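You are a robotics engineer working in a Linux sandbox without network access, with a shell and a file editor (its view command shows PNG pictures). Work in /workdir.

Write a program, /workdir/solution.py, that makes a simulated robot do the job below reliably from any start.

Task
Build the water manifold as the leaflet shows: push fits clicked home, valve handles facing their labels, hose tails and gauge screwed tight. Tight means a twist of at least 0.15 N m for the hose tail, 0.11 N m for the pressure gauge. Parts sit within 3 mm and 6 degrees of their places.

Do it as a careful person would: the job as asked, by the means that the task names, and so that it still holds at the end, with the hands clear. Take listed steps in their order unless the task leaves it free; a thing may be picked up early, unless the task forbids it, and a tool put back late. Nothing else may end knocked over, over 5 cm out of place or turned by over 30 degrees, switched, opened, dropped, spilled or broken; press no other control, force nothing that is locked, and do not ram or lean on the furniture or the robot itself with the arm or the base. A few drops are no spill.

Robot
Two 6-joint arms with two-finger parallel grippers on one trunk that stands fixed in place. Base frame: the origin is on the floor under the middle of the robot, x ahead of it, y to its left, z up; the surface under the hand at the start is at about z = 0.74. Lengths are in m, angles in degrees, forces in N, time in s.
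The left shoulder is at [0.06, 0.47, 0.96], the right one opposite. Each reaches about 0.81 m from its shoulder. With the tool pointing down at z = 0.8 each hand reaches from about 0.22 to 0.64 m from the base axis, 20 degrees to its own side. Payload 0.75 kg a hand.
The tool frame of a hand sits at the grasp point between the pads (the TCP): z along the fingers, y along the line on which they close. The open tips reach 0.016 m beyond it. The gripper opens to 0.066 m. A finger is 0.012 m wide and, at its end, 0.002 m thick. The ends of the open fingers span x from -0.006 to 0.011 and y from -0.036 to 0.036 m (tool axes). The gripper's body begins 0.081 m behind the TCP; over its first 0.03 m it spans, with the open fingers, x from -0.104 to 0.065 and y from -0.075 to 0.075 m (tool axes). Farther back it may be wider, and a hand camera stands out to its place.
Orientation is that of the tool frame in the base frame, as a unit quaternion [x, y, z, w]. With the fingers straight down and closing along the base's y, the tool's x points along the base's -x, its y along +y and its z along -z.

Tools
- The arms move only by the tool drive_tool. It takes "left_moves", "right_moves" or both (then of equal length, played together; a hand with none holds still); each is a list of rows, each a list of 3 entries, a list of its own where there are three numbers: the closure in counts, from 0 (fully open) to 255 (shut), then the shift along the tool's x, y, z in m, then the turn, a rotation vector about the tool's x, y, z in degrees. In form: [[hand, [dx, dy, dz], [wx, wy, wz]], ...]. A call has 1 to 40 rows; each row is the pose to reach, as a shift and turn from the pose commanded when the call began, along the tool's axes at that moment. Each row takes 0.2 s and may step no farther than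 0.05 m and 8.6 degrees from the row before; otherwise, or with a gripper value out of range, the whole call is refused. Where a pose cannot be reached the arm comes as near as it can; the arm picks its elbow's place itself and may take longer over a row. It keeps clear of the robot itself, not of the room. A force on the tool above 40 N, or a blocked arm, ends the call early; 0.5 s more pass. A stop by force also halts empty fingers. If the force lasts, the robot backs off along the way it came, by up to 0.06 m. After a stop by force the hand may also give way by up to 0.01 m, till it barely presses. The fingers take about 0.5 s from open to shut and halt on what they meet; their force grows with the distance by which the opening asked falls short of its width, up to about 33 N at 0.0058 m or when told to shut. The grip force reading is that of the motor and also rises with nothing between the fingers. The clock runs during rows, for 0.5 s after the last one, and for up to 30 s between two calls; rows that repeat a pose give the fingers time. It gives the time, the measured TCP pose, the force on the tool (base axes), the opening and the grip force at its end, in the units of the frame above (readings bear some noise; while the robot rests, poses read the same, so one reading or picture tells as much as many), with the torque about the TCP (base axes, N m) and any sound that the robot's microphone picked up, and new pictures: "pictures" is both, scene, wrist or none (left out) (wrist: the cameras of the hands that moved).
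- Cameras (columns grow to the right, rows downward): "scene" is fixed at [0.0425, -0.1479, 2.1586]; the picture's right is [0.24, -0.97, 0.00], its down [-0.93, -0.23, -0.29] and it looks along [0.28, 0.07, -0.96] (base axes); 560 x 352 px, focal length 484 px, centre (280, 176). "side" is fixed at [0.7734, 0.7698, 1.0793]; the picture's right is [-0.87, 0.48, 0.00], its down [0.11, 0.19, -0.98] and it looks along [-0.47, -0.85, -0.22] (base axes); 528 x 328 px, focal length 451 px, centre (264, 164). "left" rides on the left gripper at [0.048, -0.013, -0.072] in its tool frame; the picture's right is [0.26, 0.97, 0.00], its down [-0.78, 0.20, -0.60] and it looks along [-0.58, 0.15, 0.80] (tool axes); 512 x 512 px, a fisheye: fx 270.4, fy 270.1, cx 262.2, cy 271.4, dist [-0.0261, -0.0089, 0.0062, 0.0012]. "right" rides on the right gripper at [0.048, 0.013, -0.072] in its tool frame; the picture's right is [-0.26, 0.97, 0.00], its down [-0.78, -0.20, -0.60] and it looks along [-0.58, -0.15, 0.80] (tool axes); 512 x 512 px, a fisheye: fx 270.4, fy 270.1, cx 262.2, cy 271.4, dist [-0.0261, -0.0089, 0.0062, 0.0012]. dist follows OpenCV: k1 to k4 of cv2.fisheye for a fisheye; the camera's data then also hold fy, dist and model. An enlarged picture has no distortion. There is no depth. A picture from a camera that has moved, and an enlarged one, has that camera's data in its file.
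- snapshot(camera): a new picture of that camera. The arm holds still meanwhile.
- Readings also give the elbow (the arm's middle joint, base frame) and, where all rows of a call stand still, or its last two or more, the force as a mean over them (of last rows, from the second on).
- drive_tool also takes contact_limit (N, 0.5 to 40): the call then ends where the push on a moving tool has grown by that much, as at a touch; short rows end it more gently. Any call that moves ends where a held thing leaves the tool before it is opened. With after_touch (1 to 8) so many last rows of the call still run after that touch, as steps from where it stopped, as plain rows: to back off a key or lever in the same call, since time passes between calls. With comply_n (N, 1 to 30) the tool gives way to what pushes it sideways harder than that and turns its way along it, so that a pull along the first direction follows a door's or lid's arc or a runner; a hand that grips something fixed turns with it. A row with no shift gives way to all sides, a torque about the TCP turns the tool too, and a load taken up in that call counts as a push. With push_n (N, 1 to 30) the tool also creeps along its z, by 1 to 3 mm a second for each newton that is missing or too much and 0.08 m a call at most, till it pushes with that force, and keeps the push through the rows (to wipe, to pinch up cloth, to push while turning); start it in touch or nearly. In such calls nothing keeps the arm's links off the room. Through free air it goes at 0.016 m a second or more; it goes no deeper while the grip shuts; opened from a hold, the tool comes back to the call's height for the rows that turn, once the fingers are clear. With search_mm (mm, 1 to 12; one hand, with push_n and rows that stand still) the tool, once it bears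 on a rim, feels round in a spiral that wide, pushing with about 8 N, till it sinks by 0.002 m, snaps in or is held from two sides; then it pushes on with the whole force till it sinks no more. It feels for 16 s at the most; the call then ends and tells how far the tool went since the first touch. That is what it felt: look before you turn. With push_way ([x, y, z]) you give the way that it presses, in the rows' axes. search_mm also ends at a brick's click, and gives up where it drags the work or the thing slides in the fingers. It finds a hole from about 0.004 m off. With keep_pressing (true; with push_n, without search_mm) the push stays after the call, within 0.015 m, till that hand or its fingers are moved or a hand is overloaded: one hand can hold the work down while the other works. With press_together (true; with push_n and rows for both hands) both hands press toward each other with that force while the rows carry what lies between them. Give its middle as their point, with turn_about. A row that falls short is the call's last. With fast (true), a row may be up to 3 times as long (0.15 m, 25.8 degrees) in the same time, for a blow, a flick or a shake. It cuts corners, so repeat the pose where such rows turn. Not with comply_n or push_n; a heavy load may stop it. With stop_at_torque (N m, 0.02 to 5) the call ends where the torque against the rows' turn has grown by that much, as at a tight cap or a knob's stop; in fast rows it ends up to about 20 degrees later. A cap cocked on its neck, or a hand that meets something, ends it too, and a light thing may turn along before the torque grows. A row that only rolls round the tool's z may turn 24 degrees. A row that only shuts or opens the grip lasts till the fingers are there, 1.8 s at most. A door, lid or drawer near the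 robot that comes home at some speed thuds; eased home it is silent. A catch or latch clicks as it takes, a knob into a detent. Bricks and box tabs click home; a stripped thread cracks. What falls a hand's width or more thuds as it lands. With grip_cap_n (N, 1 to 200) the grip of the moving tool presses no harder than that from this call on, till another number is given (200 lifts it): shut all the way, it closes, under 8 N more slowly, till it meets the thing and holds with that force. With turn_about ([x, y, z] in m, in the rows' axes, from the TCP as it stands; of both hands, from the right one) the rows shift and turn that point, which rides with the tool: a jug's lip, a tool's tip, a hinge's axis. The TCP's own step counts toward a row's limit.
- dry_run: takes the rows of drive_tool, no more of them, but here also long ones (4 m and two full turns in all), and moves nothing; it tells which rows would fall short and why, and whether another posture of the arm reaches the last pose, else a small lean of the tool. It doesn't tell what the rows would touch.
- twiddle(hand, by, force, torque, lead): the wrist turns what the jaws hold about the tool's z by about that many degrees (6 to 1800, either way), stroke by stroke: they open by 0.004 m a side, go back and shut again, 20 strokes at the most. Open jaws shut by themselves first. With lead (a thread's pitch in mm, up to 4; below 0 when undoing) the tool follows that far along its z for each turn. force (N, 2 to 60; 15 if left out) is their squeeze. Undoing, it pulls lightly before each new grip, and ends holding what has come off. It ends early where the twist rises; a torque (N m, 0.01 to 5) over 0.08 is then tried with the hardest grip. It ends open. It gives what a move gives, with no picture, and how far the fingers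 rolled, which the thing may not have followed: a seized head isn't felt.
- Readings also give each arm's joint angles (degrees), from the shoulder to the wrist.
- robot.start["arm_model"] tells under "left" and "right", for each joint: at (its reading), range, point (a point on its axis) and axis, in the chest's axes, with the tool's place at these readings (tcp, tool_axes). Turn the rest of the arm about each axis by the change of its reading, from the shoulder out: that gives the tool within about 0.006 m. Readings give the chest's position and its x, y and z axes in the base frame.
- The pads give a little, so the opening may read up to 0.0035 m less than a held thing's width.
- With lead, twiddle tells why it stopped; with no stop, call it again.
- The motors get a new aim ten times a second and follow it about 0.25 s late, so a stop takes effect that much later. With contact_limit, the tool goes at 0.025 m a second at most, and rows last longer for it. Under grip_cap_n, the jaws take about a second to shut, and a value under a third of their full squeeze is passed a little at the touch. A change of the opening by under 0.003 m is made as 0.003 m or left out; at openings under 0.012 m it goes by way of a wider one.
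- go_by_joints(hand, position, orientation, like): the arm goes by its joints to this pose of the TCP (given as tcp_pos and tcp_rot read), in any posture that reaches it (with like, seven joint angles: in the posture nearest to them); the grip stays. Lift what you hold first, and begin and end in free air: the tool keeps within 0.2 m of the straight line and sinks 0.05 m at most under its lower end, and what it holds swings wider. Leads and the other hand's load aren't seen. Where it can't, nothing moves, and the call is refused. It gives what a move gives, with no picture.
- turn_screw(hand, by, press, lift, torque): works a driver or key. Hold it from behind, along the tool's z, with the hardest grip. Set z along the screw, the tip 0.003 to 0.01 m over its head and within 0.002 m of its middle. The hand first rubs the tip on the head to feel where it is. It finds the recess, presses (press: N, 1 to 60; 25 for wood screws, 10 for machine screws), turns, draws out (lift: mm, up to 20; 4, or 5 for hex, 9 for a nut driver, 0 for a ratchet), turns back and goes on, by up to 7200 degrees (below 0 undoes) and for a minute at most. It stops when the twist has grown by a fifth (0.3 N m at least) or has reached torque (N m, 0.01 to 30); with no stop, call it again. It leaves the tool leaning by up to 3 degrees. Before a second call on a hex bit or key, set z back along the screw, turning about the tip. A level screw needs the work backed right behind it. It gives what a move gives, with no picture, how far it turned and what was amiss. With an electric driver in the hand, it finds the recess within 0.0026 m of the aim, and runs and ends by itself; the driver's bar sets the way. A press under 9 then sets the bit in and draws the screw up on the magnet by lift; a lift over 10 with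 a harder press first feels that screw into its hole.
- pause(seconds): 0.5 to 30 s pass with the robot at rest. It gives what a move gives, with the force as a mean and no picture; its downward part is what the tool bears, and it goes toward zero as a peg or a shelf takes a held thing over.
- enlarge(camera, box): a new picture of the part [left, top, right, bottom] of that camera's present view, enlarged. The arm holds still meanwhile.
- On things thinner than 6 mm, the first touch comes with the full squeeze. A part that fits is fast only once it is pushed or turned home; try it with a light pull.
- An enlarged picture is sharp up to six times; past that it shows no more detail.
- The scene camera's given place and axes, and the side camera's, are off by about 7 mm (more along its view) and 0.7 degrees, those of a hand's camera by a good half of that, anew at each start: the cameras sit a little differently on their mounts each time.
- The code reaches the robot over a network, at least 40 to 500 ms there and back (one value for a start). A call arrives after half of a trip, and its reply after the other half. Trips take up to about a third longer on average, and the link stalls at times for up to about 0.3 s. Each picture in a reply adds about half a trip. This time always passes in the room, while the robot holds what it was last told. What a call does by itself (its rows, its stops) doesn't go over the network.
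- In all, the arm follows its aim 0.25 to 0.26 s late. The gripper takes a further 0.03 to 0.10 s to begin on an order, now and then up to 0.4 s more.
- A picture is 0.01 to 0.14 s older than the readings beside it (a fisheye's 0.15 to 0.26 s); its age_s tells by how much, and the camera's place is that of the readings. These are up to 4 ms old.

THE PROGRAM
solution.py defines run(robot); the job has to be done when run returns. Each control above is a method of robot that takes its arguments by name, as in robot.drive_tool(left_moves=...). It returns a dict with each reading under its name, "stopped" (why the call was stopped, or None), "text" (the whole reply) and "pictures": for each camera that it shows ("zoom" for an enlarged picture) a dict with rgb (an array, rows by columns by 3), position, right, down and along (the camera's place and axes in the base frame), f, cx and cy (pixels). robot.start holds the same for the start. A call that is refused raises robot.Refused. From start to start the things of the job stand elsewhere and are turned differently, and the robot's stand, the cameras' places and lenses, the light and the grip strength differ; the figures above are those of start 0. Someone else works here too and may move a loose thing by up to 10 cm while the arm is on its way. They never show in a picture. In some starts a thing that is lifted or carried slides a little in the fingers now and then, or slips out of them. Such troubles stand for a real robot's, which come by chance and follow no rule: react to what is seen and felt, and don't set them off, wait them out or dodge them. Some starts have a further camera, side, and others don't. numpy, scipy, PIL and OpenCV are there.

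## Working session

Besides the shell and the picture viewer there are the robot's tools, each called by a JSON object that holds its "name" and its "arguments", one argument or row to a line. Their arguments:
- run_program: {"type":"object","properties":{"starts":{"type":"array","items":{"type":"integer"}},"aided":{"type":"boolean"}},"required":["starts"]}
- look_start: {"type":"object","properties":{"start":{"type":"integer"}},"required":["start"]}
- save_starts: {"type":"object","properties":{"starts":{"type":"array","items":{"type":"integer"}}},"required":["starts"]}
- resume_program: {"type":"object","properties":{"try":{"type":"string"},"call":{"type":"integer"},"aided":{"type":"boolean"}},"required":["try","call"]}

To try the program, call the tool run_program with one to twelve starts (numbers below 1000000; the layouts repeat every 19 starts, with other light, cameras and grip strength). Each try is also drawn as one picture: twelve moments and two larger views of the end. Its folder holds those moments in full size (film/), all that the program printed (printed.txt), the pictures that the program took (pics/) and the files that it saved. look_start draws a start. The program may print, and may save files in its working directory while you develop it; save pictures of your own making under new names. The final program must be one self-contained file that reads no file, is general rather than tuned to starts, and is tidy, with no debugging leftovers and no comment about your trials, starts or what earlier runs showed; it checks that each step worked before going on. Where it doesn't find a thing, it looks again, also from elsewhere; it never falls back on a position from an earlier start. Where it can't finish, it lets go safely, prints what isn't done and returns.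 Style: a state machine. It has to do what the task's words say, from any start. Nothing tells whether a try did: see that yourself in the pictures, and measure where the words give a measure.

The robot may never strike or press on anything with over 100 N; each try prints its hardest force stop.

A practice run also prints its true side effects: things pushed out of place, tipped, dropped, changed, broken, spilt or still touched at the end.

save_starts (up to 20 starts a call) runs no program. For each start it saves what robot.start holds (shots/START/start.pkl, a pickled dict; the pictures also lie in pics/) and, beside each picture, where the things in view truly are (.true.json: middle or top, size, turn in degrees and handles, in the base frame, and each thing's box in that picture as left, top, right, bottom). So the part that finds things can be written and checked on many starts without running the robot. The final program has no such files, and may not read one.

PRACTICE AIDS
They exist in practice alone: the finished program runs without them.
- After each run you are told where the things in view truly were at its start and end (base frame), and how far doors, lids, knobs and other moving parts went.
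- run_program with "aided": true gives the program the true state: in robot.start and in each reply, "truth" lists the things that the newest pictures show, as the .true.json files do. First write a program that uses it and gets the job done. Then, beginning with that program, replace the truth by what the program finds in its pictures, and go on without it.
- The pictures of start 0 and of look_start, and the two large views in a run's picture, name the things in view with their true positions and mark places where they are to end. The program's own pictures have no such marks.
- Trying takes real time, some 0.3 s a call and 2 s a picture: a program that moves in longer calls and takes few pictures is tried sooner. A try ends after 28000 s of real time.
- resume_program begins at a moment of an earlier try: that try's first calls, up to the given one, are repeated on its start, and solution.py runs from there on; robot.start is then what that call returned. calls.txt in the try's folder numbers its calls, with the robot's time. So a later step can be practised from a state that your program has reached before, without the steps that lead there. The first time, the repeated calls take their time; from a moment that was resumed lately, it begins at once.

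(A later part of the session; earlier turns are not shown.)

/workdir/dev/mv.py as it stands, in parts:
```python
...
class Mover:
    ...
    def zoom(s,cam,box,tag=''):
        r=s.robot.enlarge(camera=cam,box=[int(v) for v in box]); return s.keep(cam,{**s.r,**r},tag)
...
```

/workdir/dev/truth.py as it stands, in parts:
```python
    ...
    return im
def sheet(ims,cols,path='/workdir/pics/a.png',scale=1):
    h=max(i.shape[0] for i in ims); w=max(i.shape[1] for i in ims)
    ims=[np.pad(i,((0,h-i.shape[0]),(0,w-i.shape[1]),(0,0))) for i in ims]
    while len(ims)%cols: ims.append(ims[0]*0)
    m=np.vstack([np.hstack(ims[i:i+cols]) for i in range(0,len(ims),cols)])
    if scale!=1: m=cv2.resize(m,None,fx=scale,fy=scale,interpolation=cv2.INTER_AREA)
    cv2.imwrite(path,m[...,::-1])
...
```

```bash
cd /workdir && cat runs/018_start2/log.txt | cut -c1-230 | awk 'NR<=150'
```

```text
  16.1 left [-0.18 -0.44 -0.04 -0.02  0.32  3.79] [1.7  2.94 3.09]
  28.6 right [ 0.27 -0.01 -0.33  1.    0.5  -0.94] [-3.68  4.73  0.93]
  30.8 == red riser 2.4 left True
  34.9 locate red riser 0.8 [ 0.9 -0.3  1.7] [-1.9  2.5 -0.3]
  42.4 pick red riser left miss [-1.6  0.1 -3.7] width 0.025 0.0235 32.9 [-1.8  0.3 -0.9] [-0.3 -0.4 -0.2]
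  44.2 held red riser 0.87 267 [1.2 0.1 4.5] [ 0.1  1.4 -1.8]
  44.2 REFUSED left [ 16.  49.  59.  -2.  76. -35.] [ 65.  42.  70. -85.  93. 106.] it found no way there; nothing moved
  44.2 TROUBLE the left arm refused a move: row 10 steps farther than a row can; nothing moved
  49.7 == blue riser 0.7 left True
  54.2 locate blue riser 0.86 [ 1.3  0.7 -1. ] [3.2 0.1 0.1]
  58.6 pick blue riser left miss [-0.   0.4  0. ] width 0.025 0.023 32.9 [0.  1.  0.1] [-0.3 -0.   0.4]
  60.2 held blue riser 0.87 186 [ 0.3  0.2 -2.4] [-0.4 -3.6  0.6]
  64.7 held blue riser 0.88 166 [ 0.1 -0.1 -0. ] [ 0.   0.1 -0. ]
  64.7    mouth 0.86 181 [0.2 1.1 1.4] [ 0. -0. -0.]
  64.7     hover [ 0.5 -1.6 22.7] [ 0.  -0.1 -0. ] F [ 0.8 -0.8  1.5] T [ 0.07  0.04 -0.09]
  66.5     near [-0.1 -1.4 19.2] [ 0.  -0.1 -0.1] F [ 1.  -0.7  1.2] T [ 0.05  0.07 -0.08]
  67.3     settled [ 0.3  0.2 17.9] [ 0.  -0.  -0.1] F [ 1.9 -1.   1. ] T [ 0.06  0.05 -0.09]
  68.2     depth 0.002 [ 0.7  0.1 15.1] [-0.  -0.1  0. ] F [ 1.4 -0.4  1.5] T [ 0.09  0.05 -0.08]
  69.0     depth 0.006 [ 0.9 -0.6 13.6] [-0.3  0.1  0.4] F [-0.1  1.6  6.8] T [ 0.21  0.09 -0.06]
  70.1     push 5 [ 1.  -0.6 13.4] [-0.3 -0.   0.3] F [-0.4  0.6 10.9] T [ 0.19  0.11 -0.02]
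  71.1     push 10 [-0.6  2.   3.8] [ 0.6 -0.4 -0.8] F [ 3.4 -3.   3.3] T [-0.12 -0.06 -0.03]
  72.1     push 15 [-0.5  2.1 -1.3] [ 0.5 -0.1 -0.3] F [ 1.2 -0.2  8.3] T [ 0.17  0.09 -0.11]
  73.2     push 20 [-0.1  1.1 -1.7] [ 0.2  0.1 -0. ] F [-1.7  2.7 13.2] T [ 0.18  0.11 -0.15]
  74.2     push 26 [-0.   1.2 -1.7] [ 0.2  0.1 -0. ] F [ 1.3 -0.8 11.2] T [ 0.05 -0.01  0.04]
  75.2     push 32 [-0.1  1.3 -1.7] [ 0.4 -0.2 -0.2] F [ 2.3 -2.4 11.5] T [-0.02  0.08 -0.01]
  76.1     relaxed [-0.   0.7 -1.4] [0.1 0.1 0.1] F [-7.   6.   5.2] T [0.22 0.05 0.04]
  79.2   truth  | pipe [12. 43. 99.] y71.0 t0 | pipe [-1.  1. 46.] y-90.0 t0
  79.2 locate blue riser 0.86 [-0. -1. -1.] [ 3.  -0.2 -0. ]
  79.2 final [ 0.04  1.58 -2.31] -0.0
  79.2 == yellow riser 2.2 right True
  86.4 locate yellow riser 0.83 [0.2 0.2 1.1] [ 0.  -0.1  0.1]
  90.7 pick yellow riser right miss [ 0.3 -0.1  0.3] width 0.025 0.0237 33.3 [-0.2 -0.1  0.3] [ 0.1 -0.  -0. ]
  92.5 held yellow riser 0.83 165 [ 0.4  0.1 -0.3] [-0.  -0.1 -0. ]
  92.5 REFUSED right [ 58.  50.  58.  -4.  76. -28.] [ 65.  38.  74. -86.  88. 113.] it found no way there; nothing moved
 100.2 held yellow riser 0.89 110 [ 0.1  0.  -0. ] [-0.   0.1  0. ]
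 100.2    mouth 0.93 117 [-0.5  0.3  0.3] [-0.  0. -0.]
 100.2     hover [ 0.  -0.7 23. ] [ 0.3  0.1 -0.1] F [-2.4 -4.5  1.6] T [ 0.01  0.03 -0.08]
 101.8     near [ 0.2 -0.2 21.1] [ 0.2 -0.   0. ] F [-1.1 -2.8  1.5] T [ 0.05  0.05 -0.03]
 102.6     settled [-0.1 -0.6 18.4] [-0.1  0.1  0.1] F [-2.  -2.8  2. ] T [ 0.03  0.06 -0.01]
 103.5     depth 0.002 [ 0.1 -0.  14.5] [ 0.1 -0.   0.1] F [-1.7 -4.1  2.2] T [0.04 0.08 0.1 ]
 104.3     depth 0.006 [-0.1  0.4  8.5] [ 0.1 -0.1 -0. ] F [-1.5 -5.2  1.4] T [0.04 0.08 0.09]
 105.3     push 5 [-0.2  0.6  3.3] [0.1 0.4 0.2] F [-0.7 -2.2  2.3] T [-0.07 -0.08 -0.09]
 106.4     push 10 [-0.1  0.5 -0.6] [0.2 0.3 0.2] F [-1.2 -3.9  5.4] T [-0.04  0.13  0.04]
 107.4     push 15 [ 0.1  0.4 -0.7] [-0.2  0.3 -0. ] F [-1.8 -2.2  7.6] T [-0.06 -0.04 -0.01]
 108.5     push 20 [ 0.1  0.5 -0.8] [-0.   0.2  0. ] F [ 0.9  1.1 10.5] T [-0.09 -0.11  0.1 ]
 109.5     push 26 [ 0.1  0.5 -0.9] [ 0.1  0.2 -0.1] F [ 0.4  2.7 12.5] T [-0.11 -0.24 -0.06]
 110.5     push 32 [ 0.3  0.3 -1. ] [ 0.6  0.3 -0.1] F [ 1.   3.6 14. ] T [-0.15 -0.28 -0.05]
 111.3     relaxed [ 0.2  0.8 -0.8] [-0.3 -0.1  0.3] F [-2.1 -2.4  3.8] T [0.   0.14 0.07]
 115.2   truth  | pipe [ 12. -42. 108.] y153.0 t0 | pipe [-1.  1. 46.] y-90.0 t0
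 115.2 locate yellow riser 0.95 [-0.9 -0.3 -0.4] [1.4 1.  0.2]
 115.2 final [-1.49  1.64 -1.09] 0.0
 115.2 == gauge adaptor 1.5 right True
 122.2 locate gauge adaptor 0.7 [0.8 1.2 0.3] [0.7 0.  5.7]
 129.3 pick gauge adaptor right miss [-0.  -0.1 -0.3] width 0.0334 0.0317 32.3 [-0.2  1.1 -0.2] [-0.1 -0.1  0.1]
 131.1 held gauge adaptor 0.88 454 [ 0.5 -0.1 -0.8] [ 0.   0.2 -0. ]
 135.5 held gauge adaptor 0.9 445 [ 0.1  0.  -0.2] [-0.1  0.   0. ]
 135.5    mouth 0.56 161 [-0.1  0.1  1.3] [ 0. -0. -0.]
 135.5     hover [-0.5 -0.1 23.7] [-0.1 -0.2  0.3] F [ 0.3 -0.1  1.3] T [-0.05  0.12  0.12]
 137.3     near [ 0.  -0.2 18. ] [-0.2 -0.1  0.1] F [ 0.5 -0.3  1.1] T [-0.02  0.12  0.1 ]
 137.3     settled [ 0.  -0.2 18. ] [-0.2 -0.1  0.1] F [ 0.5 -0.3  1.1] T [-0.02  0.12  0.1 ]
 138.1     depth 0.002 [ 0.5  0.5 13.5] [ 0.2 -0.1  0. ] F [0.6 0.5 2.2] T [-0.08  0.09  0.12]
 138.9     depth 0.006 [ 0.3  0.4 13. ] [ 0.2 -0.1  0. ] F [-1.   0.7  1.2] T [-0.05  0.   -0.06]
 140.0     push 5 [0.1 0.2 9.2] [-0.1 -0.2  0.2] F [0.6 0.7 4.4] T [0.   0.1  0.04]
 141.0     push 10 [0.1 0.2 4.3] [-0.1  0.   0.2] F [-0.7  0.5  3.1] T [ 0.03 -0.06  0.04]
 142.1     push 15 [0.1 0.2 2. ] [ 0.3 -0.1  0.1] F [-1.1 -0.4 12.3] T [-0.08  0.15  0.11]
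 143.1     push 20 [0.1 0.1 1.1] [ 0.2  0.2 -0.1] F [-4.1 -2.6 16. ] T [ 0.    0.17 -0.04]
 144.1   TEXT heard: snap
 144.1     push 26 [ 0.1 -0.  -2.7] [-0.2  0.   0.1] F [ 1.8  2.  15.4] T [0.16 0.06 0.01]
 145.2     push 32 [-0.  -0.1 -2.7] [-0.3  0.   0.1] F [7.6 4.9 9. ] T [ 0.08 -0.19 -0.09]
 146.0     relaxed [-0.1 -0.  -2.6] [-0.   0.   0.1] F [ 1.2  0.6 -3.9] T [-0.07  0.03  0.05]
 149.1   truth  | adaptor [  11. -127.   84.] y-15.0 t0 | pipe [-1.  0. 46.] y-90.0 t0
 149.1 locate gauge adaptor 0.78 [ 0.2  1.3 -0.8] [0.4 0.1 4.4]
 149.1 final [ 0.08  1.41 -3.33] 0.0
 149.1 == blue valve 6.2 left True
 155.7 locate blue valve 0.87 [ 0.8 -1.3 -0.2] [1.  2.9 0.4]
 160.6 pick blue valve left miss [ 0.2 -0.4  0. ] width 0.039 0.0368 32.8 [0.2 0.5 0.8] [-0.2 -0.   0. ]
 162.4 held blue valve 0.84 385 [ 0.4  0.1 -0.6] [-0.7 -1.   0.1]
 169.4 held blue valve 0.9 177 [ 0.2 -0.  -0.2] [ 0.3  0.8 -0.3]
 169.4    mouth 0.76 204 [0.1 2.1 0.4] [-0.8 -0.2 -0. ]
 169.4     hover [-0.7 -2.6 23.9] [ 1.   0.1 -0.2] F [-7.7  4.4  0.8] T [ 0.02 -0.03 -0.1 ]
 171.2     near [-0.  -0.1 19.3] [ 0.   0.1 -0. ] F [ 1.6 -0.7  1.1] T [ 0.1  -0.02  0.06]
 172.8     settled [ 0.4  0.4 17.5] [-0.   0.4 -0. ] F [-8.7  3.2  1.1] T [-0.01 -0.01  0.09]
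 173.7     depth 0.002 [-0.1  0.7 11.4] [ 0.3  0.6 -0.1] F [-5.5  3.2  1.3] T [-0.05  0.08 -0.07]
 174.5     depth 0.006 [ 0.1 -0.7 10.2] [-0.2  0.1  0.2] F [ 4.  -1.2  2.6] T [-0.02  0.01 -0.15]
 175.5     push 5 [-0.6 -0.3  8.9] [-0.3 -0.3 -0. ] F [-3.4  2.1  5.9] T [-0.07 -0.02  0.13]
 176.6     push 10 [-0.6  0.1  8.6] [ 0.1 -0.3 -0.2] F [-4.8  2.7  7.2] T [-0.17  0.05 -0.07]
 177.6     push 15 [-0.5  0.7  4. ] [ 0.4 -0.4 -0.2] F [-3.6  0.8  6.9] T [-0.17  0.06 -0.06]
 178.6     push 20 [ 0.5 -0.1  2.4] [ 0.2 -0.7  0.1] F [-3.4  1.4 11.4] T [-0.19  0.16  0.02]
 179.7     push 26 [ 0.2 -0.4  0.4] [ 0.2 -0.9 -0.1] F [-3.1  0.2 16.3] T [-0.19  0.    0.14]
 180.7     push 32 [ 0.3 -0.6 -0.4] [ 0.4 -0.3 -0.1] F [-4.5  0.9 21.7] T [-0.23  0.    0.07]
 181.8     relaxed [-0.  -0.6 -0.2] [-0.1 -0.4 -0.1] F [ 4.  -4.7  0.6] T [ 0.03 -0.1   0.07]
 184.8   truth  | pipe [11. 43. 98.] y71.0 t0 | valve [ 14.  35. 151.] y19.0 t0 | pipe [-1.  1. 46.] y-90.0 t0
 184.8 locate blue valve 0.96 [ 0.1 -0.5  0.3] [ 0.4 -0.1 -0.1]
 184.8 final [ 0.15 -0.87  0.08] 109.6
 191.8 locate blue valve 0.71 [-0.1 -0.3  0.8] [-0.7  0.  -1.4]
 194.6   stroke right lean 40.0 w 0.039 a -109.62825439128676 miss [-0.9 -0.1 -0.6] [ 38.  54.  42.  39.  73. -80.]
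 196.3     gripped [0.9 0.8 0.5] [-0.   0.  -0.4] F [-3.8 -3.5  2.4] T [-0.1   0.07  0.02]
 202.8     turned -108 [ 1.4 -1.5 -1.2] [-0.8 -0.2  0.7] F [-2.6 -6.  -0.4] T [0.07 0.06 0.22]
 203.9     push 8 [ 1.6 -1.5 -1.2] [-0.4  0.1  0.3] F [-5.4 -7.2  7. ] T [-0.16 -0.08  0.15]
 204.9     push 14 [ 1.6 -1.6 -1.2] [-0.4  0.1  0.2] F [-0.4 -0.2 10.5] T [-0.14  0.12  0.03]
 206.2     push 20 [ 1.5 -1.7 -3. ] [-0.1  0.1 -0.1] F [ 0.6 -0.9 12.7] T [-0.16 -0.08 -0.04]
 207.2     push 26 [ 1.7 -1.5 -3. ] [-0.2 -0.1 -0.1] F [ 0.3  0.2 18.6] T [-0.23  0.04 -0.08]
 208.2     push 32 [ 1.9 -1.5 -3.2] [-0.2 -0.1 -0.1] F [-0.5 -0.2 25.4] T [-0.33 -0.02 -0.15]
 212.3   truth  | pipe [12. 43. 98.] y71.0 t0 | valve [  4.  42. 148.] y-89.0 t2 | pipe [ 0.  1. 46.] y-90.0 t0
 212.3 locate blue valve 0.74 [-0.6 -0.1 -0.9] [1.4 1.2 1.2]
 212.3 final [ 0.04 -0.12 -2.5 ] 1.3
 212.3 == yellow valve 9.6 right True
 212.3 TROUBLE no free path for the right arm
 221.5 == strainer washer 4.7 right True
 225.2 locate strainer washer 0.75 [ 1.  -0.4 -0.5] [-0.1 -0.4  0.7]
 232.1 pick strainer washer right miss [0.1 0.1 0.6] width 0.024 0.0182 5.9 [ 0.4  0.5 -0.6] [-0.1 -0.  -0.3]
 233.8 held strainer washer 0.28 296 [-1.8 -0.5  1.6] [ 0.6 -1.1 -0.2]
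 233.8 TROUBLE the strainer washer is not seen in the hand
 239.0 == pressure gauge 1.7 right True
 242.4 locate pressure gauge 0.67 [ 0.7 -0.1  0.8] [-0.1 -0.1 -0.3]
 249.7 pick pressure gauge right miss [-0.5  0.6 -0.5] width 0.042 0.0405 33.0 [ 0.5  1.5 -0.4] [-0.  -0.   0.2]
 251.5 held pressure gauge 0.77 350 [ 0.3  0.  -0.2] [ 0.6  0.1 -0.3]
 256.2 held pressure gauge 0.71 343 [ 0.2 -0.  -0.2] [-0.  -0.1  0. ]
 256.2    mouth 0.8 312 [-0.  -1.1  1.1] [ 0.  -0.4 -0. ]
 256.2     hover [-0.5  0.8 15.6] [ 0.  -0.1  0.1] F [0.3 0.2 0.8] T [-0.1   0.11  0.07]
 257.8     near [-0.3  0.6 11.6] [-0.  -0.1  0.1] F [0.7 0.3 1.4] T [-0.1   0.1   0.05]
 259.5     settled [ 0.2  0.1 10.2] [ 0.   0.1 -0.1] F [-0.7  0.1 -1.7] T [-0.02  0.11  0.01]
 260.3     depth 0.002 [1.2 0.  8.6] [ 0.1 -0.3 -0. ] F [-0.8  0.1  0.1] T [-0.11  0.03  0.07]
 261.2     depth 0.006 [0.  0.8 4.9] [ 0.3 -0.1 -0. ] F [ 0.5 -0.9  3.9] T [-0.15  0.2   0.13]
 262.2     push 3 [0.3 1.2 4.7] [ 0.1 -0.3 -0.2] F [-1.7 -2.6 12.7] T [-0.05  0.37  0.06]
 263.2     push 6 [0.4 1.1 4.7] [ 0.3 -0.1 -0.1] F [-3.1 -2.5  9.7] T [-0.2  -0.03 -0.03]
 264.1     relaxed [0.3 1.1 4.9] [ 0.2 -0.1  0. ] F [-0.2  0.7 -1.3] T [ 0.15 -0.14 -0.07]
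 267.1   truth  | adaptor [  12. -127.   84.] y-15.0 t0 | gauge [  12. -127.  120.] y-66.0 t0 | pipe [ 0.  0. 46.] y-90.0 t0
 267.1 locate pressure gauge 0.77 [ 0.1  0.1 -0.5] [-0.2  0.3  1.5]
 267.1 final [0.29 1.11 4.36] 0.0
 270.4 locate pressure gauge 0.91 [0.3 0.7 0.2] [ 0.4 -0.2  0. ]
 274.8   stroke right lean 0.0 w 0.042 a -225.0 miss [-0.6 -1.1 -0.3] [ 37.  37.  70.  -1.  72. -83.]
 295.8   truth total 225 got -225 d[-0.9 -1.9 -0. ] tz -0.04 0.01 F [ 4.  3. -0.] [ 1. -0. -0.] op 0.0407 | adaptor [  12. -127.   84.] y-15.0 t1 | gauge [  12. -127.  120.] y69.0 t1 | pipe [ 0.  0. 46.] y-90.0 t0
 295.8       seen 0.74 [-0.5 -0.6 -0.4] [ 0.2 -1.  -0. ] 102.6
 318.2   truth total 450 got -225 d[ 0.3 -0.5  0.4] tz 0.01 0.04 F [ 3.  2. -1.] [3. 3. 0.] op 0.0405 | adaptor [  12. -127.   84.] y-15.0 t0 | gauge [  12. -127.  119.] y-155.0 t0 | pipe [ 0.  0. 46.] y-90.0 t0
 318.2       seen 0.79 [ 0.  -0.5 -0.7] [-0.2 -0.3  0. ] 101.8
 341.0   truth total 675 got -225 d[ 0.3 -1.4 -0.4] tz -0.06 0.02 F [ 3.  2. -1.] [ 6.  4. -0.] op 0.0407 | adaptor [  13. -127.   84.] y-15.0 t0 | gauge [  13. -127.  118.] y-21.0 t0 | pipe [ 0.  0. 46.] y-90.0 t0
 341.0       seen 0.79 [ 0.4 -0.3 -1.2] [-0.1  0.1  0. ] 100.7
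 362.8   truth total 900 got -225 d[-0.3 -2.   1.2] tz 0.02 0.05 F [ 2.  1. -1.] [1. 2. 5.] op 0.0405 | adaptor [  13. -127.   84.] y-15.0 t0 | gauge [  13. -127.  117.] y114.0 t0 | pipe [ 1.  0. 46.] y-90.0 t0
 362.8       seen 0.77 [ 0.2 -0.3 -0.4] [-0.2 -0.1 -0. ] 100.3
 373.1 STOP stopped in row 8 (right hand): the torque grew by the amount asked; the commanded pose is now the measured one
 373.1   TEXT stopped in row 8 (right hand): the torque grew by the amount asked; the commanded pose is now the measured one
 384.1   truth total 1084 got -184 d[ 0.2 -1.8 -0.6] tz -0.03 -0.19 F [ 3.  3. -0.] [1. 2. 1.] op 0.0407 | adaptor [  12. -127.   84.] y-19.0 t0 | gauge [  12. -127.  116.] y-70.0 t0 | pipe [ 0.  0. 46.] y-90.0 t0
 384.1       seen 0.79 [-0.2 -0.5 -0.9] [-0.1 -0.   0. ] 99.4
 388.3 STOP stopped in row 4 (right hand): the torque grew by the amount asked; the commanded pose is now the measured one
 388.3   TEXT stopped in row 4 (right hand): the torque grew by the amount asked; the commanded pose is now the measured one
 419.9   truth total 1460 got -376 d[ 3.1  0.5 11.1] tz -0.00 -0.23 F [ 3.  2. -1.] [-1. -0.  3.] op 0.0405 | adaptor [  13. -127.   84.] y-38.0 t3 | gauge [  15. -126.  117.] y-88.0 t3 | pipe [ 1.  0. 46.] y-90.0 t0
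 419.9       seen 0.13 [1.5 0.1 0.1] [-0.1 -1.6 -0. ] 99.5
 423.1 STOP stopped in row 3 (right hand): the torque grew by the amount asked; the commanded pose is now the measured one
 423.1   TEXT stopped in row 3 (right hand): the torque grew by the amount asked; the commanded pose is now the measured one
```

```bash
cd /workdir && for s in 3 4 5 8; do echo "#### $s"; grep -E "==|TROUBLE|TEXT|final|push (20|26|32)|Error|error|total|turned|stroke|cpu|REFUSED|washer" runs/018_start$s/log.txt | cut -c1-200 | sed -e 's/| pipe \[[^]]*46.\] y-90.0 t0//' | grep -v "TEXT stopped" ; done | head -230
```

```text
#### 3
  36.6 == red riser 4.9 left True
  52.4 REFUSED left [   1.   33.   91. -159.  -50.   -2.] [ 49.  37.  98. -92.  80. 136.] it found no way there; nothing moved
  52.4 TROUBLE the left arm refused a move: it found no way there; nothing moved
  63.1 == blue riser 0.7 left True
  91.4     push 20 [-0.6  0.6 -1.4] [0.1 0.2 0. ] F [-3.6  1.6  8.1] T [ 0.1   0.12 -0.08]
  92.6     push 26 [-0.5  0.7 -1.4] [ 0.5 -0.1 -0.4] F [-0.7  0.7 10. ] T [ 0.03  0.17 -0.08]
  93.8     push 32 [-0.8  0.9 -1.6] [ 0.5 -0.3 -0.3] F [ 4.5 -3.2 12. ] T [-0.19 -0.03 -0.07]
  98.2 final [ 0.13 -0.06 -1.04] 0.0
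  98.2 == yellow riser 2.4 left True
 129.0     push 20 [-0.6  0.3 -1. ] [-0.3  0.2  0.3] F [-0.3 -0.2 12.6] T [-0.04  0.05 -0.06]
 130.2     push 26 [-0.5  0.3 -1.1] [-0.4  0.2  0.2] F [ 0.2 -2.1 15.7] T [ 0.03 -0.12  0.1 ]
 131.4   TEXT heard: snap
 131.4     push 32 [-0.5  0.1 -2. ] [-0.3  0.3  0.1] F [ 2.5 -2.6 18.6] T [-0.03 -0.29  0.06]
 136.1 final [ 0.01  0.44 -1.96] -0.0
 136.1 == gauge adaptor 1.7 right True
 151.7 REFUSED right [ 54.  36.  86. -13.  67. -48.] [ 60.  46.  70. -89.  56. 117.] it found no way there; nothing moved
 171.6     push 20 [0.4 0.4 1.7] [ 0.4  0.1 -0.1] F [-4.  -5.9 14.3] T [0.   0.06 0.04]
 172.8     push 26 [ 0.2  0.2 -2.4] [ 0.4  0.2 -0.2] F [ 3.5  1.2 16. ] T [ 0.06 -0.23 -0.04]
 174.0     push 32 [ 0.2  0.1 -2.4] [ 0.4  0.5 -0.1] F [ 5.7  6.8 10.6] T [ 0.03 -0.41 -0.1 ]
 178.5 final [ 2.84 -0.69 -1.62] -0.0
 178.5 == blue valve 6.7 left True
 200.2 REFUSED left [ -19.    7.  137. -137.  -29.   14.] [ 54.  41.  83. -98.  85. 128.] it found no way there; nothing moved
 200.2 TROUBLE the left arm refused a move: it found no way there; nothing moved
 209.6 == yellow valve 5.8 left True
 244.4 final [-0.75  0.46  9.95] -102.7
 258.3   stroke left lean 40.0 w 0.039 a 102.67424592786561 miss [-0.4  0.  -0.4] [ 26.  51.  47.  49.  76. -83.]
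 265.7     turned 101 [-3.6 -2.9  1.1] [ 0.2  0.  -0.6] F [-6.4  4.9 -0.5] T [-0.06  0.08 -0.04]
 269.3     push 20 [-1.8 -3.2 -5.1] [-0.2 -0.1 -0.4] F [-1.5 -2.1 17.2] T [0.24 0.15 0.12]
 270.5     push 26 [-2.  -3.  -5.2] [ 0.1 -0.  -0.4] F [-3.1  1.8 18.2] T [-0.   -0.07 -0.06]
 271.7     push 32 [-1.9 -3.1 -5.7] [ 0.  -0.  -0.5] F [-2.5  0.2 24.1] T [0.24 0.03 0.01]
 276.3 final [-0.29 -0.28  4.97] -2.5
 276.3 == strainer washer 3.9 left True
 281.9 locate strainer washer 0.81 [-0.1  0.3 -0.4] [ 0.2 -0.1  0. ]
 287.9 pick strainer washer left miss [ 0.7  0.2 -0.2] width 0.024 0.0188 4.9 [-1.1 -1.3  0.9] [ 0.1 -0.1  0.1]
 289.6 held strainer washer 0.34 320 [-0.7  0.3  1.1] [-0.9  0.3  0.5]
 289.6 TROUBLE the strainer washer is not seen in the hand
 295.4 == pressure gauge 1.0 right True
 328.4 final [ 0.46 -0.02  5.06] 0.0
 335.7   stroke right lean 40.0 w 0.042 a -90.0 miss [ 0.7 -0.4 -0.2] [ 35.  52.  51.  39.  57. -67.]
 350.8   truth total 90 got -90 d[ 0.4 -1.1  0.1] tz -0.08 0.05 F [-6. -4.  1.] [-5. -6.  3.] op 0.0407 | adaptor [  12. -128.   84.] y-164.0 t1 | gauge [  12. -128.  120.] y-154.0 t1 | pipe [ 0.  0. 
 365.9   truth total 180 got -90 d[ 1.  -1.2  0.5] tz 0.03 0.06 F [-2. -2.  2.] [-3. -5.  1.] op 0.0406 | adaptor [  12. -128.   84.] y-165.0 t1 | gauge [  11. -128.  120.] y116.0 t1 | pipe [ 0.  0. 4
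 381.7   truth total 270 got -90 d[ 0.6 -1.1  0. ] tz -0.04 0.05 F [-5. -3.  0.] [-3. -4.  1.] op 0.0407 | adaptor [  12. -128.   84.] y-165.0 t1 | gauge [  12. -128.  119.] y25.0 t1 | pipe [ 0.  0. 4
 397.6   truth total 360 got -90 d[ 0.9 -1.2  0.4] tz -0.11 0.10 F [-6. -4.  0.] [-2. -5.  0.] op 0.0406 | adaptor [  12. -128.   84.] y-165.0 t1 | gauge [  11. -128.  119.] y-65.0 t1 | pipe [ 0.  0. 
 412.9   truth total 451 got -90 d[ 0.9 -0.7 -0. ] tz -0.01 0.06 F [-5. -4.  0.] [-2. -4.  0.] op 0.0405 | adaptor [  12. -128.   84.] y-165.0 t1 | gauge [  11. -128.  119.] y-156.0 t1 | pipe [ 0.  0.
 427.8   truth total 541 got -90 d[ 0.8 -0.8  0.4] tz 0.05 0.03 F [-2. -1.  1.] [-3. -6.  1.] op 0.0405 | adaptor [  12. -128.   84.] y-165.0 t1 | gauge [  11. -128.  118.] y113.0 t1 | pipe [ 0.  0. 4
 443.4   truth total 631 got -90 d[ 0.5 -0.8  0.5] tz -0.11 0.05 F [-0.  0.  2.] [-4. -6.  1.] op 0.0403 | adaptor [  11. -128.   84.] y-165.0 t1 | gauge [  10. -128.  118.] y23.0 t1 | pipe [ 0.  0. 4
 458.4   truth total 721 got -90 d[ 0.7 -1.1  0.1] tz -0.06 0.08 F [-5. -3.  0.] [-4. -6.  2.] op 0.0405 | adaptor [  11. -128.   84.] y-165.0 t1 | gauge [  11. -128.  118.] y-68.0 t1 | pipe [ 0.  0. 
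 474.6   truth total 811 got -90 d[ 0.8 -0.8 -0.9] tz -0.08 0.07 F [-6. -4.  0.] [-5. -6.  1.] op 0.0406 | adaptor [  12. -128.   84.] y-166.0 t0 | gauge [  12. -128.  117.] y-158.0 t0 | pipe [ 0.  0.
 490.6   truth total 901 got -90 d[ 0.2  0.  -1.4] tz -0.04 0.12 F [-4. -3.  1.] [-4. -6. -0.] op 0.0405 | adaptor [  11. -128.   84.] y-166.0 t1 | gauge [  11. -127.  117.] y111.0 t1 | pipe [ 0.  0. 
 506.4   truth total 991 got -90 d[ 0.4 -0.7 -0.9] tz -0.09 0.07 F [-6. -4.  0.] [-4. -5.  0.] op 0.0405 | adaptor [  12. -128.   84.] y-166.0 t0 | gauge [  12. -128.  117.] y21.0 t0 | pipe [ 0.  0. 4
 524.6   truth total 1081 got -89 d[ 0.4 -0.4 -0.3] tz -0.09 0.30 F [-6. -4.  1.] [-4. -7.  2.] op 0.0402 | adaptor [  12. -128.   84.] y-169.0 t0 | gauge [  11. -127.  116.] y-69.0 t0 | pipe [ 0.  0.
 536.2   truth total 1083 got -3 d[-0.3 -0.9  0.3] tz -0.06 -0.24 F [-3. -2.  0.] [-5. -4. -1.] op 0.0403 | adaptor [  12. -128.   84.] y-173.0 t1 | gauge [  12. -128.  117.] y-73.0 t1 | pipe [ 0.  0.
 552.5   truth total 1172 got -88 d[ 0.1 11.  18.1] tz -0.09 0.06 F [-4. -1.  2.] [-2. -3.  3.] op 0.0 | adaptor [  13. -128.   84.] y-173.0 t3 | gauge [  15. -129.  117.] y-73.0 t3 | pipe [ 1.  0. 46
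 565.1   truth total 1185 got -13 d[ 2.5  3.2 11.2] tz -0.17 -0.19 F [-6. -4.  0.] [-3. -2. -3.] op 0.0396 | adaptor [  12. -128.   84.] y173.0 t2 | gauge [  12. -129.  117.] y-87.0 t2 | pipe [ 0.  0.
 583.5   truth total 1274 got -89 d[ 7.1 -1.7  8.1] tz 0.16 0.24 F [-3. -2.  1.] [-2. -6.  2.] op 0.0391 | adaptor [  12. -128.   84.] y84.0 t1 | gauge [  11. -129.  117.] y-176.0 t1 | pipe [ 0.  0. 4
 595.9   truth total 1288 got -14 d[0.4 0.9 3.5] tz -0.16 -0.21 F [-6. -4.  0.] [-3.  0. -3.] op 0.0402 | adaptor [  12. -128.   84.] y71.0 t2 | gauge [  11. -129.  117.] y172.0 t2 | pipe [ 0.  0. 46.
 601.6 cpu 25.599489022
#### 4
  29.5 == red riser 2.3 left True
  39.3 REFUSED left [ 1. 36. 87. -2. 58. 29.] [  15.   51.   67.   83.   88. -115.] it found no way there; nothing moved
  54.8     push 20 [-0.5  0.2 -2.5] [ 0.6  0.  -0.3] F [-4.5  0.1  7.6] T [-0.14 -0.02  0.18]
  55.8     push 26 [-0.5  0.5 -2.7] [ 0.5 -0.5 -0.4] F [ 5.5 -2.1 11.7] T [-0.2   0.03 -0.01]
  56.8     push 32 [-0.1  1.2 -2.7] [ 0.5 -0.5 -0.2] F [ 4.3 -0.6 12.9] T [-0.38  0.01  0.01]
  60.6 final [ 0.55  0.12 -2.26] -0.0
  60.6 == blue riser 2.2 left True
  86.7     push 20 [-0.4 -0.3 -1. ] [ 0.1  0.4 -0. ] F [-1.8  3.3 12.1] T [ 0.03 -0.11 -0.02]
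  87.7   TEXT heard: snap
  87.7     push 26 [-0.3  0.  -2. ] [-0.2  0.3  0. ] F [ 1.1 -2.4 16.1] T [-0.06 -0.04 -0.03]
  88.7     push 32 [-0.7  0.2 -2. ] [-0.3  0.7 -0.1] F [ 4.9 -5.4 10.8] T [ 0.02 -0.36 -0.03]
  92.3 final [-1.37  0.04 -2.04] -0.0
  92.3 == yellow riser 2.5 left True
 117.0     push 20 [-0.1 -0.1 -1. ] [-0.2  0.4  0.2] F [ 1.2 -1.6  9.5] T [ 0.05 -0.19  0.05]
 118.0     push 26 [-0.3  0.1 -1. ] [-0.6  0.5  0.2] F [ 1.6 -1.  11.5] T [-0.05 -0.14 -0.13]
 119.0     push 32 [-0.5  0.  -1.9] [-0.1  0.2  0.3] F [-4.4  6.  21.9] T [ 0.01  0.02 -0.15]
 123.0 final [-0.32  0.35 -1.54] -0.0
 123.0 == gauge adaptor 2.2 right True
 139.9 TROUBLE the gauge adaptor is not seen in the hand
 145.1 == red valve 8.5 left True
 175.0 TROUBLE the red valve is not where it was seen
 180.0 == blue valve 15.9 left False
 198.0 REFUSED left [   3.   37.   87. -170.  -36.   -3.] [ 42.  20. 116. -31.  54. -26.] it found no way there; nothing moved
 198.0 TROUBLE the left arm refused a move: it found no way there; nothing moved
 207.3 == yellow valve inf None False
 208.9 cpu 20.476131964
#### 5
  38.8 == red riser 2.5 left True
  52.2 REFUSED left [ 54.  28. 100.   1.  58.  -9.] [  11.   49.   70.   78.  103. -118.] it found no way there; nothing moved
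  52.2 TROUBLE the left arm refused a move: row 10 steps farther than a row can; nothing moved
  58.7 == blue riser 2.4 left True
  92.5     push 20 [-0.2  0.1 -1.2] [-0.1  0.2  0. ] F [-1.7  3.2 11.8] T [-0.03 -0.07 -0.07]
  93.7     push 26 [-0.2 -0.1 -1.3] [-0.1  0.4  0.2] F [ 1.   0.1 13.2] T [ 0.1  -0.18 -0.03]
  95.1     push 32 [-0.2 -0.  -1.4] [-0.6  0.6  0.3] F [ 3.1 -4.  14. ] T [ 0.12 -0.29  0.03]
  99.8 final [-1.1  -0.36 -1.17] -0.0
  99.8 == yellow riser 1.8 left True
 138.0     push 20 [-0.4  0.3 -1.7] [-0.2  0.4  0.3] F [-0.1  0.3  8.4] T [-0.15 -0.18 -0.11]
 139.3     push 26 [-0.4  0.3 -1.7] [-0.4  0.5  0.3] F [ 4.7 -5.4 10.4] T [-0.05 -0.18  0.06]
 140.6     push 32 [-0.4  0.3 -1.8] [-0.5  0.5  0.4] F [ 2.4 -2.1 12.2] T [-0.13 -0.09 -0.01]
 145.2 final [-0.12  0.14 -1.34] -0.0
 145.2 == gauge adaptor 2.8 right True
 182.7     push 20 [0.1 0.6 2.7] [-0.2 -0.2 -0. ] F [-3.  -0.6 12.5] T [0.14 0.1  0.07]
 184.0   TEXT heard: snap
 184.0     push 26 [ 0.3  0.4 -1.9] [-0.3 -0.3 -0. ] F [-6.8 -2.8 15.6] T [ 0.19  0.08 -0.09]
 185.3     push 32 [ 0.1  0.1 -1.9] [-0.6 -0.4  0.1] F [ 6.1  4.6 12.5] T [0.36 0.18 0.15]
 190.4 final [ 0.42  0.25 -1.85] 0.0
 190.4 == blue valve 6.8 left True
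 229.6     push 20 [-0.  -0.1  2.3] [-0.2 -0.2 -0.2] F [-0.4  0.2 14.1] T [-0.03  0.1  -0.09]
 230.9     push 26 [-0.1 -0.   0.4] [ 0.   0.1 -0.1] F [ 0.6  1.1 20.6] T [-0.18  0.22 -0.13]
 232.1     push 32 [-0.2  0.1 -3.5] [ 0.2  0.  -0. ] F [-1.7  0.6 20.2] T [-0.29  0.22 -0.01]
 236.8 final [-0.6  -0.02 -3.21] 104.5
 250.8   stroke left lean 0.0 w 0.039 a -104.53267990200732 miss [ 0.3 -0.9 -0.4] [ 40.  45.  52.   2.  83. 134.]
 256.8     turned -104 [0.9 0.5 1. ] [-0.1  0.   1.3] F [-5.3  4.9 -0.2] T [-0.06 -0.2   0.17]
 260.6     push 20 [1.2 0.4 0.6] [ 0.1 -0.1  0.5] F [-5.2  6.  10.8] T [ 0.01 -0.13  0.05]
 261.9     push 26 [1.2 0.4 0.6] [ 0.  -0.1  0.4] F [ 3.9 -2.5 15.1] T [0.23 0.1  0.03]
 263.2     push 32 [1.3 0.4 0.6] [-0.1 -0.4  0.4] F [ 3.6 -3.1 16.1] T [0.26 0.14 0.07]
 267.6 final [ 0.25  0.5  -1.96] -0.1
 267.6 == yellow valve 7.0 left True
 293.4 REFUSED left [  19.  -12.  100. -154.  -13.    5.] [ 67.  56.  54. -84.  85. 112.] it found no way there; nothing moved
 293.4 TROUBLE the left arm refused a move: it found no way there; nothing moved
 295.0   TEXT heard: thud
 302.5 == strainer washer 4.2 left True
 306.8 locate strainer washer 0.91 [ 0.5  0.3 -0.2] [0.2 0.4 0.1]
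 313.1 pick strainer washer left miss [ 0.2  0.7 -1. ] width 0.024 0.0183 4.2 [-1.2 -0.5  2.1] [ 0.  -0.1 -0.2]
 315.0 held strainer washer 0.26 312 [0.7 1.1 0.6] [-0.9 -1.4  0.3]
 315.0 TROUBLE the strainer washer is not seen in the hand
 321.7 == pressure gauge 1.7 right True
 327.1 TROUBLE the pressure gauge is not where it was seen
 335.7 cpu 21.581211248
#### 8
  30.1 == red riser 3.5 left True
  55.0     push 20 [-0.5  0.1 -0.4] [-0.1  0.2  0.2] F [-1.4  4.1 12.3] T [ 0.05 -0.14  0.02]
  56.0   TEXT heard: snap
  56.0     push 26 [-0.1  0.3 -1.3] [-0.4  0.1  0.2] F [ 1.5 -2.1 17.3] T [ 0.02 -0.06  0.18]
  57.0     push 32 [-0.1  0.4 -1.2] [-0.4  0.3  0.1] F [ 0.2 -2.2 17.5] T [ 0.17 -0.41  0.1 ]
  60.8 final [ 0.97  1.13 -1.01] -0.0
  60.8 == blue riser 5.2 left True
  73.6 REFUSED left [36. 62. 34. -4. 68. 80.] [ 54. -12. 100.  23. -12. -10.] it found no way there; nothing moved
  73.6 TROUBLE the left arm refused a move: it found no way there; nothing moved
  78.7 == yellow riser 2.3 left True
  83.2 TROUBLE the yellow riser is not where it was seen
  89.2 == gauge adaptor 2.0 right True
 102.0 REFUSED right [38. 33. 90.  8. 71. 23.] [  19.   33.   96.   92.   66. -124.] it found no way there; nothing moved
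 115.8     push 20 [-0.2  0.6  1.8] [ 0.  -0.   0.1] F [-4.  -2.8 15.7] T [-0.02  0.05 -0.01]
 116.8     push 26 [-0.3  0.3 -2.2] [-0.3 -0.1  0.1] F [-2.7  0.6 16. ] T [ 0.32  0.01 -0.14]
 117.8     push 32 [-0.3  0.2 -2.2] [-0.5 -0.   0.1] F [ 1.4  2.5 12.8] T [ 0.42 -0.05 -0.13]
 121.6 final [-0.2   0.65 -2.03] -0.0
 121.6 == red valve 6.0 left True
 153.0 final [0.43 1.11 2.96] -90.5
 163.9   stroke left lean 30.0 w 0.039 a 90.51592521721346 miss [ 0.2  0.8 -0.2] [ 30.  32.  83.  30.  55. -76.]
 170.1     turned 90 [ 0.2 -0.7  0.7] [-0.4 -0.5 -0.2] F [1.  0.4 0.8] T [-0.19 -0.13 -0.09]
 173.1     push 20 [ 0.3 -0.9 -0.8] [-0.3 -0.2  0. ] F [ 2.2 -2.8 14.4] T [ 0.08 -0.02  0.05]
 174.1     push 26 [ 0.2 -0.7 -1.3] [-0.3 -0.   0.1] F [ 3.4 -2.6 16.5] T [-0.06 -0.18  0.04]
 175.1     push 32 [ 0.2 -0.6 -5.7] [-0.4  0.1  0.8] F [ 3.  -2.2 19.2] T [-0.29 -0.3  -0.01]
 179.1 final [-0.63  0.91 -2.65] 0.2
 179.1 == strainer washer 8.5 right False
 187.2 locate strainer washer 0.83 [-0.   0.4  0.1] [-0.   0.5  0. ]
 192.3 pick strainer washer right miss [ 0.5 -0.3  1.3] width 0.024 0.0184 4.3 [-2.8  1.1  0. ] [-0.2 -0.3  0.1]
 194.2 held strainer washer 0.35 298 [-0.1  0.8  1.2] [-1.6 -3.4  0.5]
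 198.6 held strainer washer 0.34 306 [ 0.5  0.3 -0.9] [ 0.2 -0.  -0. ]
 198.6 TROUBLE the strainer washer is not seen in the hand
 203.9 == pressure gauge 1.0 right True
 234.7 final [-0.21  0.11  4.71] 0.0
 243.9   stroke right lean 0.0 w 0.042 a -225.0 miss [ 0.7 -0.5  0.7] [ 40.  44.  57.   1.  79. -93.]
 264.9   truth total 225 got -225 d[ 0.8  0.  -1.9] tz 0.02 0.03 F [1. 1. 2.] [ 9.  8. -1.] op 0.0403 | adaptor [  12. -127.   84.] y-104.0 t1 | gauge [  12. -127.  120.] y109.0 t1 | pipe [-1.  0. 46.
 287.7   truth total 450 got -225 d[ 0.2 -0.7  0.3] tz 0.02 0.04 F [ 6.  5. -0.] [4. 4. 1.] op 0.0409 | adaptor [  12. -128.   84.] y-104.0 t1 | gauge [  11. -128.  119.] y-116.0 t1 | pipe [ 0.  0. 46
 311.2   truth total 675 got -225 d[ 0.4 -0.6 -0.1] tz -0.05 0.04 F [ 6.  4. -1.] [7. 6. 2.] op 0.0403 | adaptor [  11. -128.   84.] y-105.0 t1 | gauge [  12. -127.  118.] y19.0 t1 | pipe [-1.  0. 46.
 333.1   truth total 900 got -225 d[ 0.6 -0.3  1.8] tz -0.03 -0.01 F [ 5.  4. -0.] [6. 5. 4.] op 0.0409 | adaptor [  12. -128.   84.] y-105.0 t0 | gauge [  12. -127.  117.] y154.0 t0 | pipe [ 0.  0. 4
 354.4   truth total 1079 got -180 d[ 0.7 -0.6  0.3] tz -0.05 -0.19 F [ 1.  1. -1.] [-1. -0.  0.] op 0.0403 | adaptor [  11. -127.   84.] y-105.0 t1 | gauge [  11. -127.  117.] y-26.0 t1 | pipe [-1.  
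 389.2   truth total 1441 got -361 d[ 2.2  3.  13.8] tz 0.02 -0.21 F [ 5.  4. -0.] [-2. -1. -0.] op 0.0401 | adaptor [  13. -126.   84.] y-108.0 t2 | gauge [  13. -126.  117.] y-29.0 t2 | pipe [ 0.  1
 424.3   truth total 1803 got -362 d[2.  0.9 7.7] tz -0.00 -0.21 F [ 5.  4. -1.] [3. 3. 5.] op 0.0399 | adaptor [  12. -127.   84.] y-116.0 t1 | gauge [  12. -126.  117.] y-33.0 t1 | pipe [ 0.  0. 46.
 429.2 cpu 20.751996989
```

```bash
cd /workdir && ls runs/018_start8/pics | wc -l; grep -n "" runs/018_start8/calls.txt | awk -F'[ :]' '$3>183 && $3<200' ; python - <<'EOF'
import json,glob
for s,ts in((8,(186,199)),(3,(281,290)),(5,(306,316))):
    for f in sorted(glob.glob(f'/workdir/runs/018_start{s}/pics/*.json'))[:0]: pass
j=json.load(open(sorted(glob.glob('/workdir/runs/018_start8/pics/*zoom.json'))[20])); print(j)
EOF
ls runs/018_start8/pics | grep png | tr '\n' ' '
```

```text
202
152:152 183.5 s go_by_joints
153:153 186.0 s go_by_joints
154:154 187.2 s drive_tool
155:155 187.4 s enlarge
156:156 188.8 s drive_tool
157:157 190.0 s drive_tool
158:158 192.3 s drive_tool
159:159 194.2 s drive_tool
160:160 194.4 s enlarge
161:161 195.9 s go_by_joints
162:162 197.2 s go_by_joints
163:163 198.6 s drive_tool
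164:164 198.9 s enlarge
{'position': [0.4671, -0.2106, 0.8386], 'right': [-0.9512, 0.0887, 0.2958], 'down': [0.2386, -0.3971, 0.8863], 'along': [0.1962, 0.9135, 0.3565], 'f': 522.0, 'cx': 387.7, 'cy': 623.2, 'age_s': 0.222}
000_left.png 000_right.png 000_scene.png 000_side.png 003_scene.png 004_zoom.png 005_zoom.png 006_zoom.png 007_zoom.png 008_zoom.png 009_zoom.png 010_zoom.png 011_zoom.png 012_zoom.png 014_left.png 017_left.png 020_left.png 023_right.png 026_right.png 029_right.png 033_left.png 034_zoom.png 040_left.png 041_zoom.png 045_left.png 046_zoom.png 047_zoom.png 062_left.png 063_zoom.png 068_left.png 069_zoom.png 074_left.png 075_zoom.png 082_left.png 083_zoom.png 090_right.png 091_zoom.png 100_right.png 101_zoom.png 106_right.png 108_zoom.png 109_zoom.png 122_right.png 124_zoom.png 128_left.png 129_zoom.png 137_left.png 138_zoom.png 141_left.png 142_zoom.png 143_zoom.png 155_left.png 156_zoom.png 160_left.png 162_zoom.png 177_left.png 179_zoom.png 183_right.png 184_zoom.png 189_right.png 190_zoom.png 193_right.png 194_zoom.png 200_right.png 201_zoom.png 210_right.png 211_zoom.png 215_right.png 216_zoom.png 217_zoom.png 227_right.png 229_zoom.png 232_right.png 233_zoom.png 242_right.png 243_right.png 245_zoom.png 250_right.png 252_right.png 253_zoom.png 259_right.png 260_right.png 261_zoom.png 267_right.png 268_right.png 269_zoom.png 275_right.png 276_right.png 277_zoom.png 282_right.png 283_right.png 284_right.png 285_right.png 287_right.png 288_zoom.png 292_right.png 293_right.png 295_right.png 296_right.png 297_right.png 298_zoom.png 
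```

```bash
cd /workdir && cat > dev/pick.py <<'EOF'
"""pick.py run cols scale name... : a sheet of some of a run's pictures"""
import sys,cv2,numpy as np,glob
run=sys.argv[1]; cols=int(sys.argv[2]); sc=float(sys.argv[3]); ims=[]
for n in sys.argv[4:]:
    f=glob.glob(f'/workdir/runs/{run}/pics/{int(n):03d}_*.png')[0] if n.isdigit() else f'/workdir/runs/{run}/{n}'
    im=cv2.imread(f); im=(255*(im/255.)**0.6).astype(np.uint8); cv2.putText(im,n,(4,22),0,0.8,(0,255,255),2); ims.append(im)
h=max(i.shape[0] for i in ims); w=max(i.shape[1] for i in ims)
ims=[np.pad(i,((0,h-i.shape[0]),(0,w-i.shape[1]),(0,0))) for i in ims]
while len(ims)%cols: ims.append(ims[0]*0)
cv2.imwrite('/workdir/pics/a.png',cv2.resize(np.vstack([np.hstack(ims[i:i+cols]) for i in range(0,len(ims),cols)]),None,fx=sc,fy=sc,interpolation=cv2.INTER_AREA))
EOF
python dev/pick.py 018_start8 4 0.7 183 184 189 190 194 216 217 229
```

```text
(no output)
```

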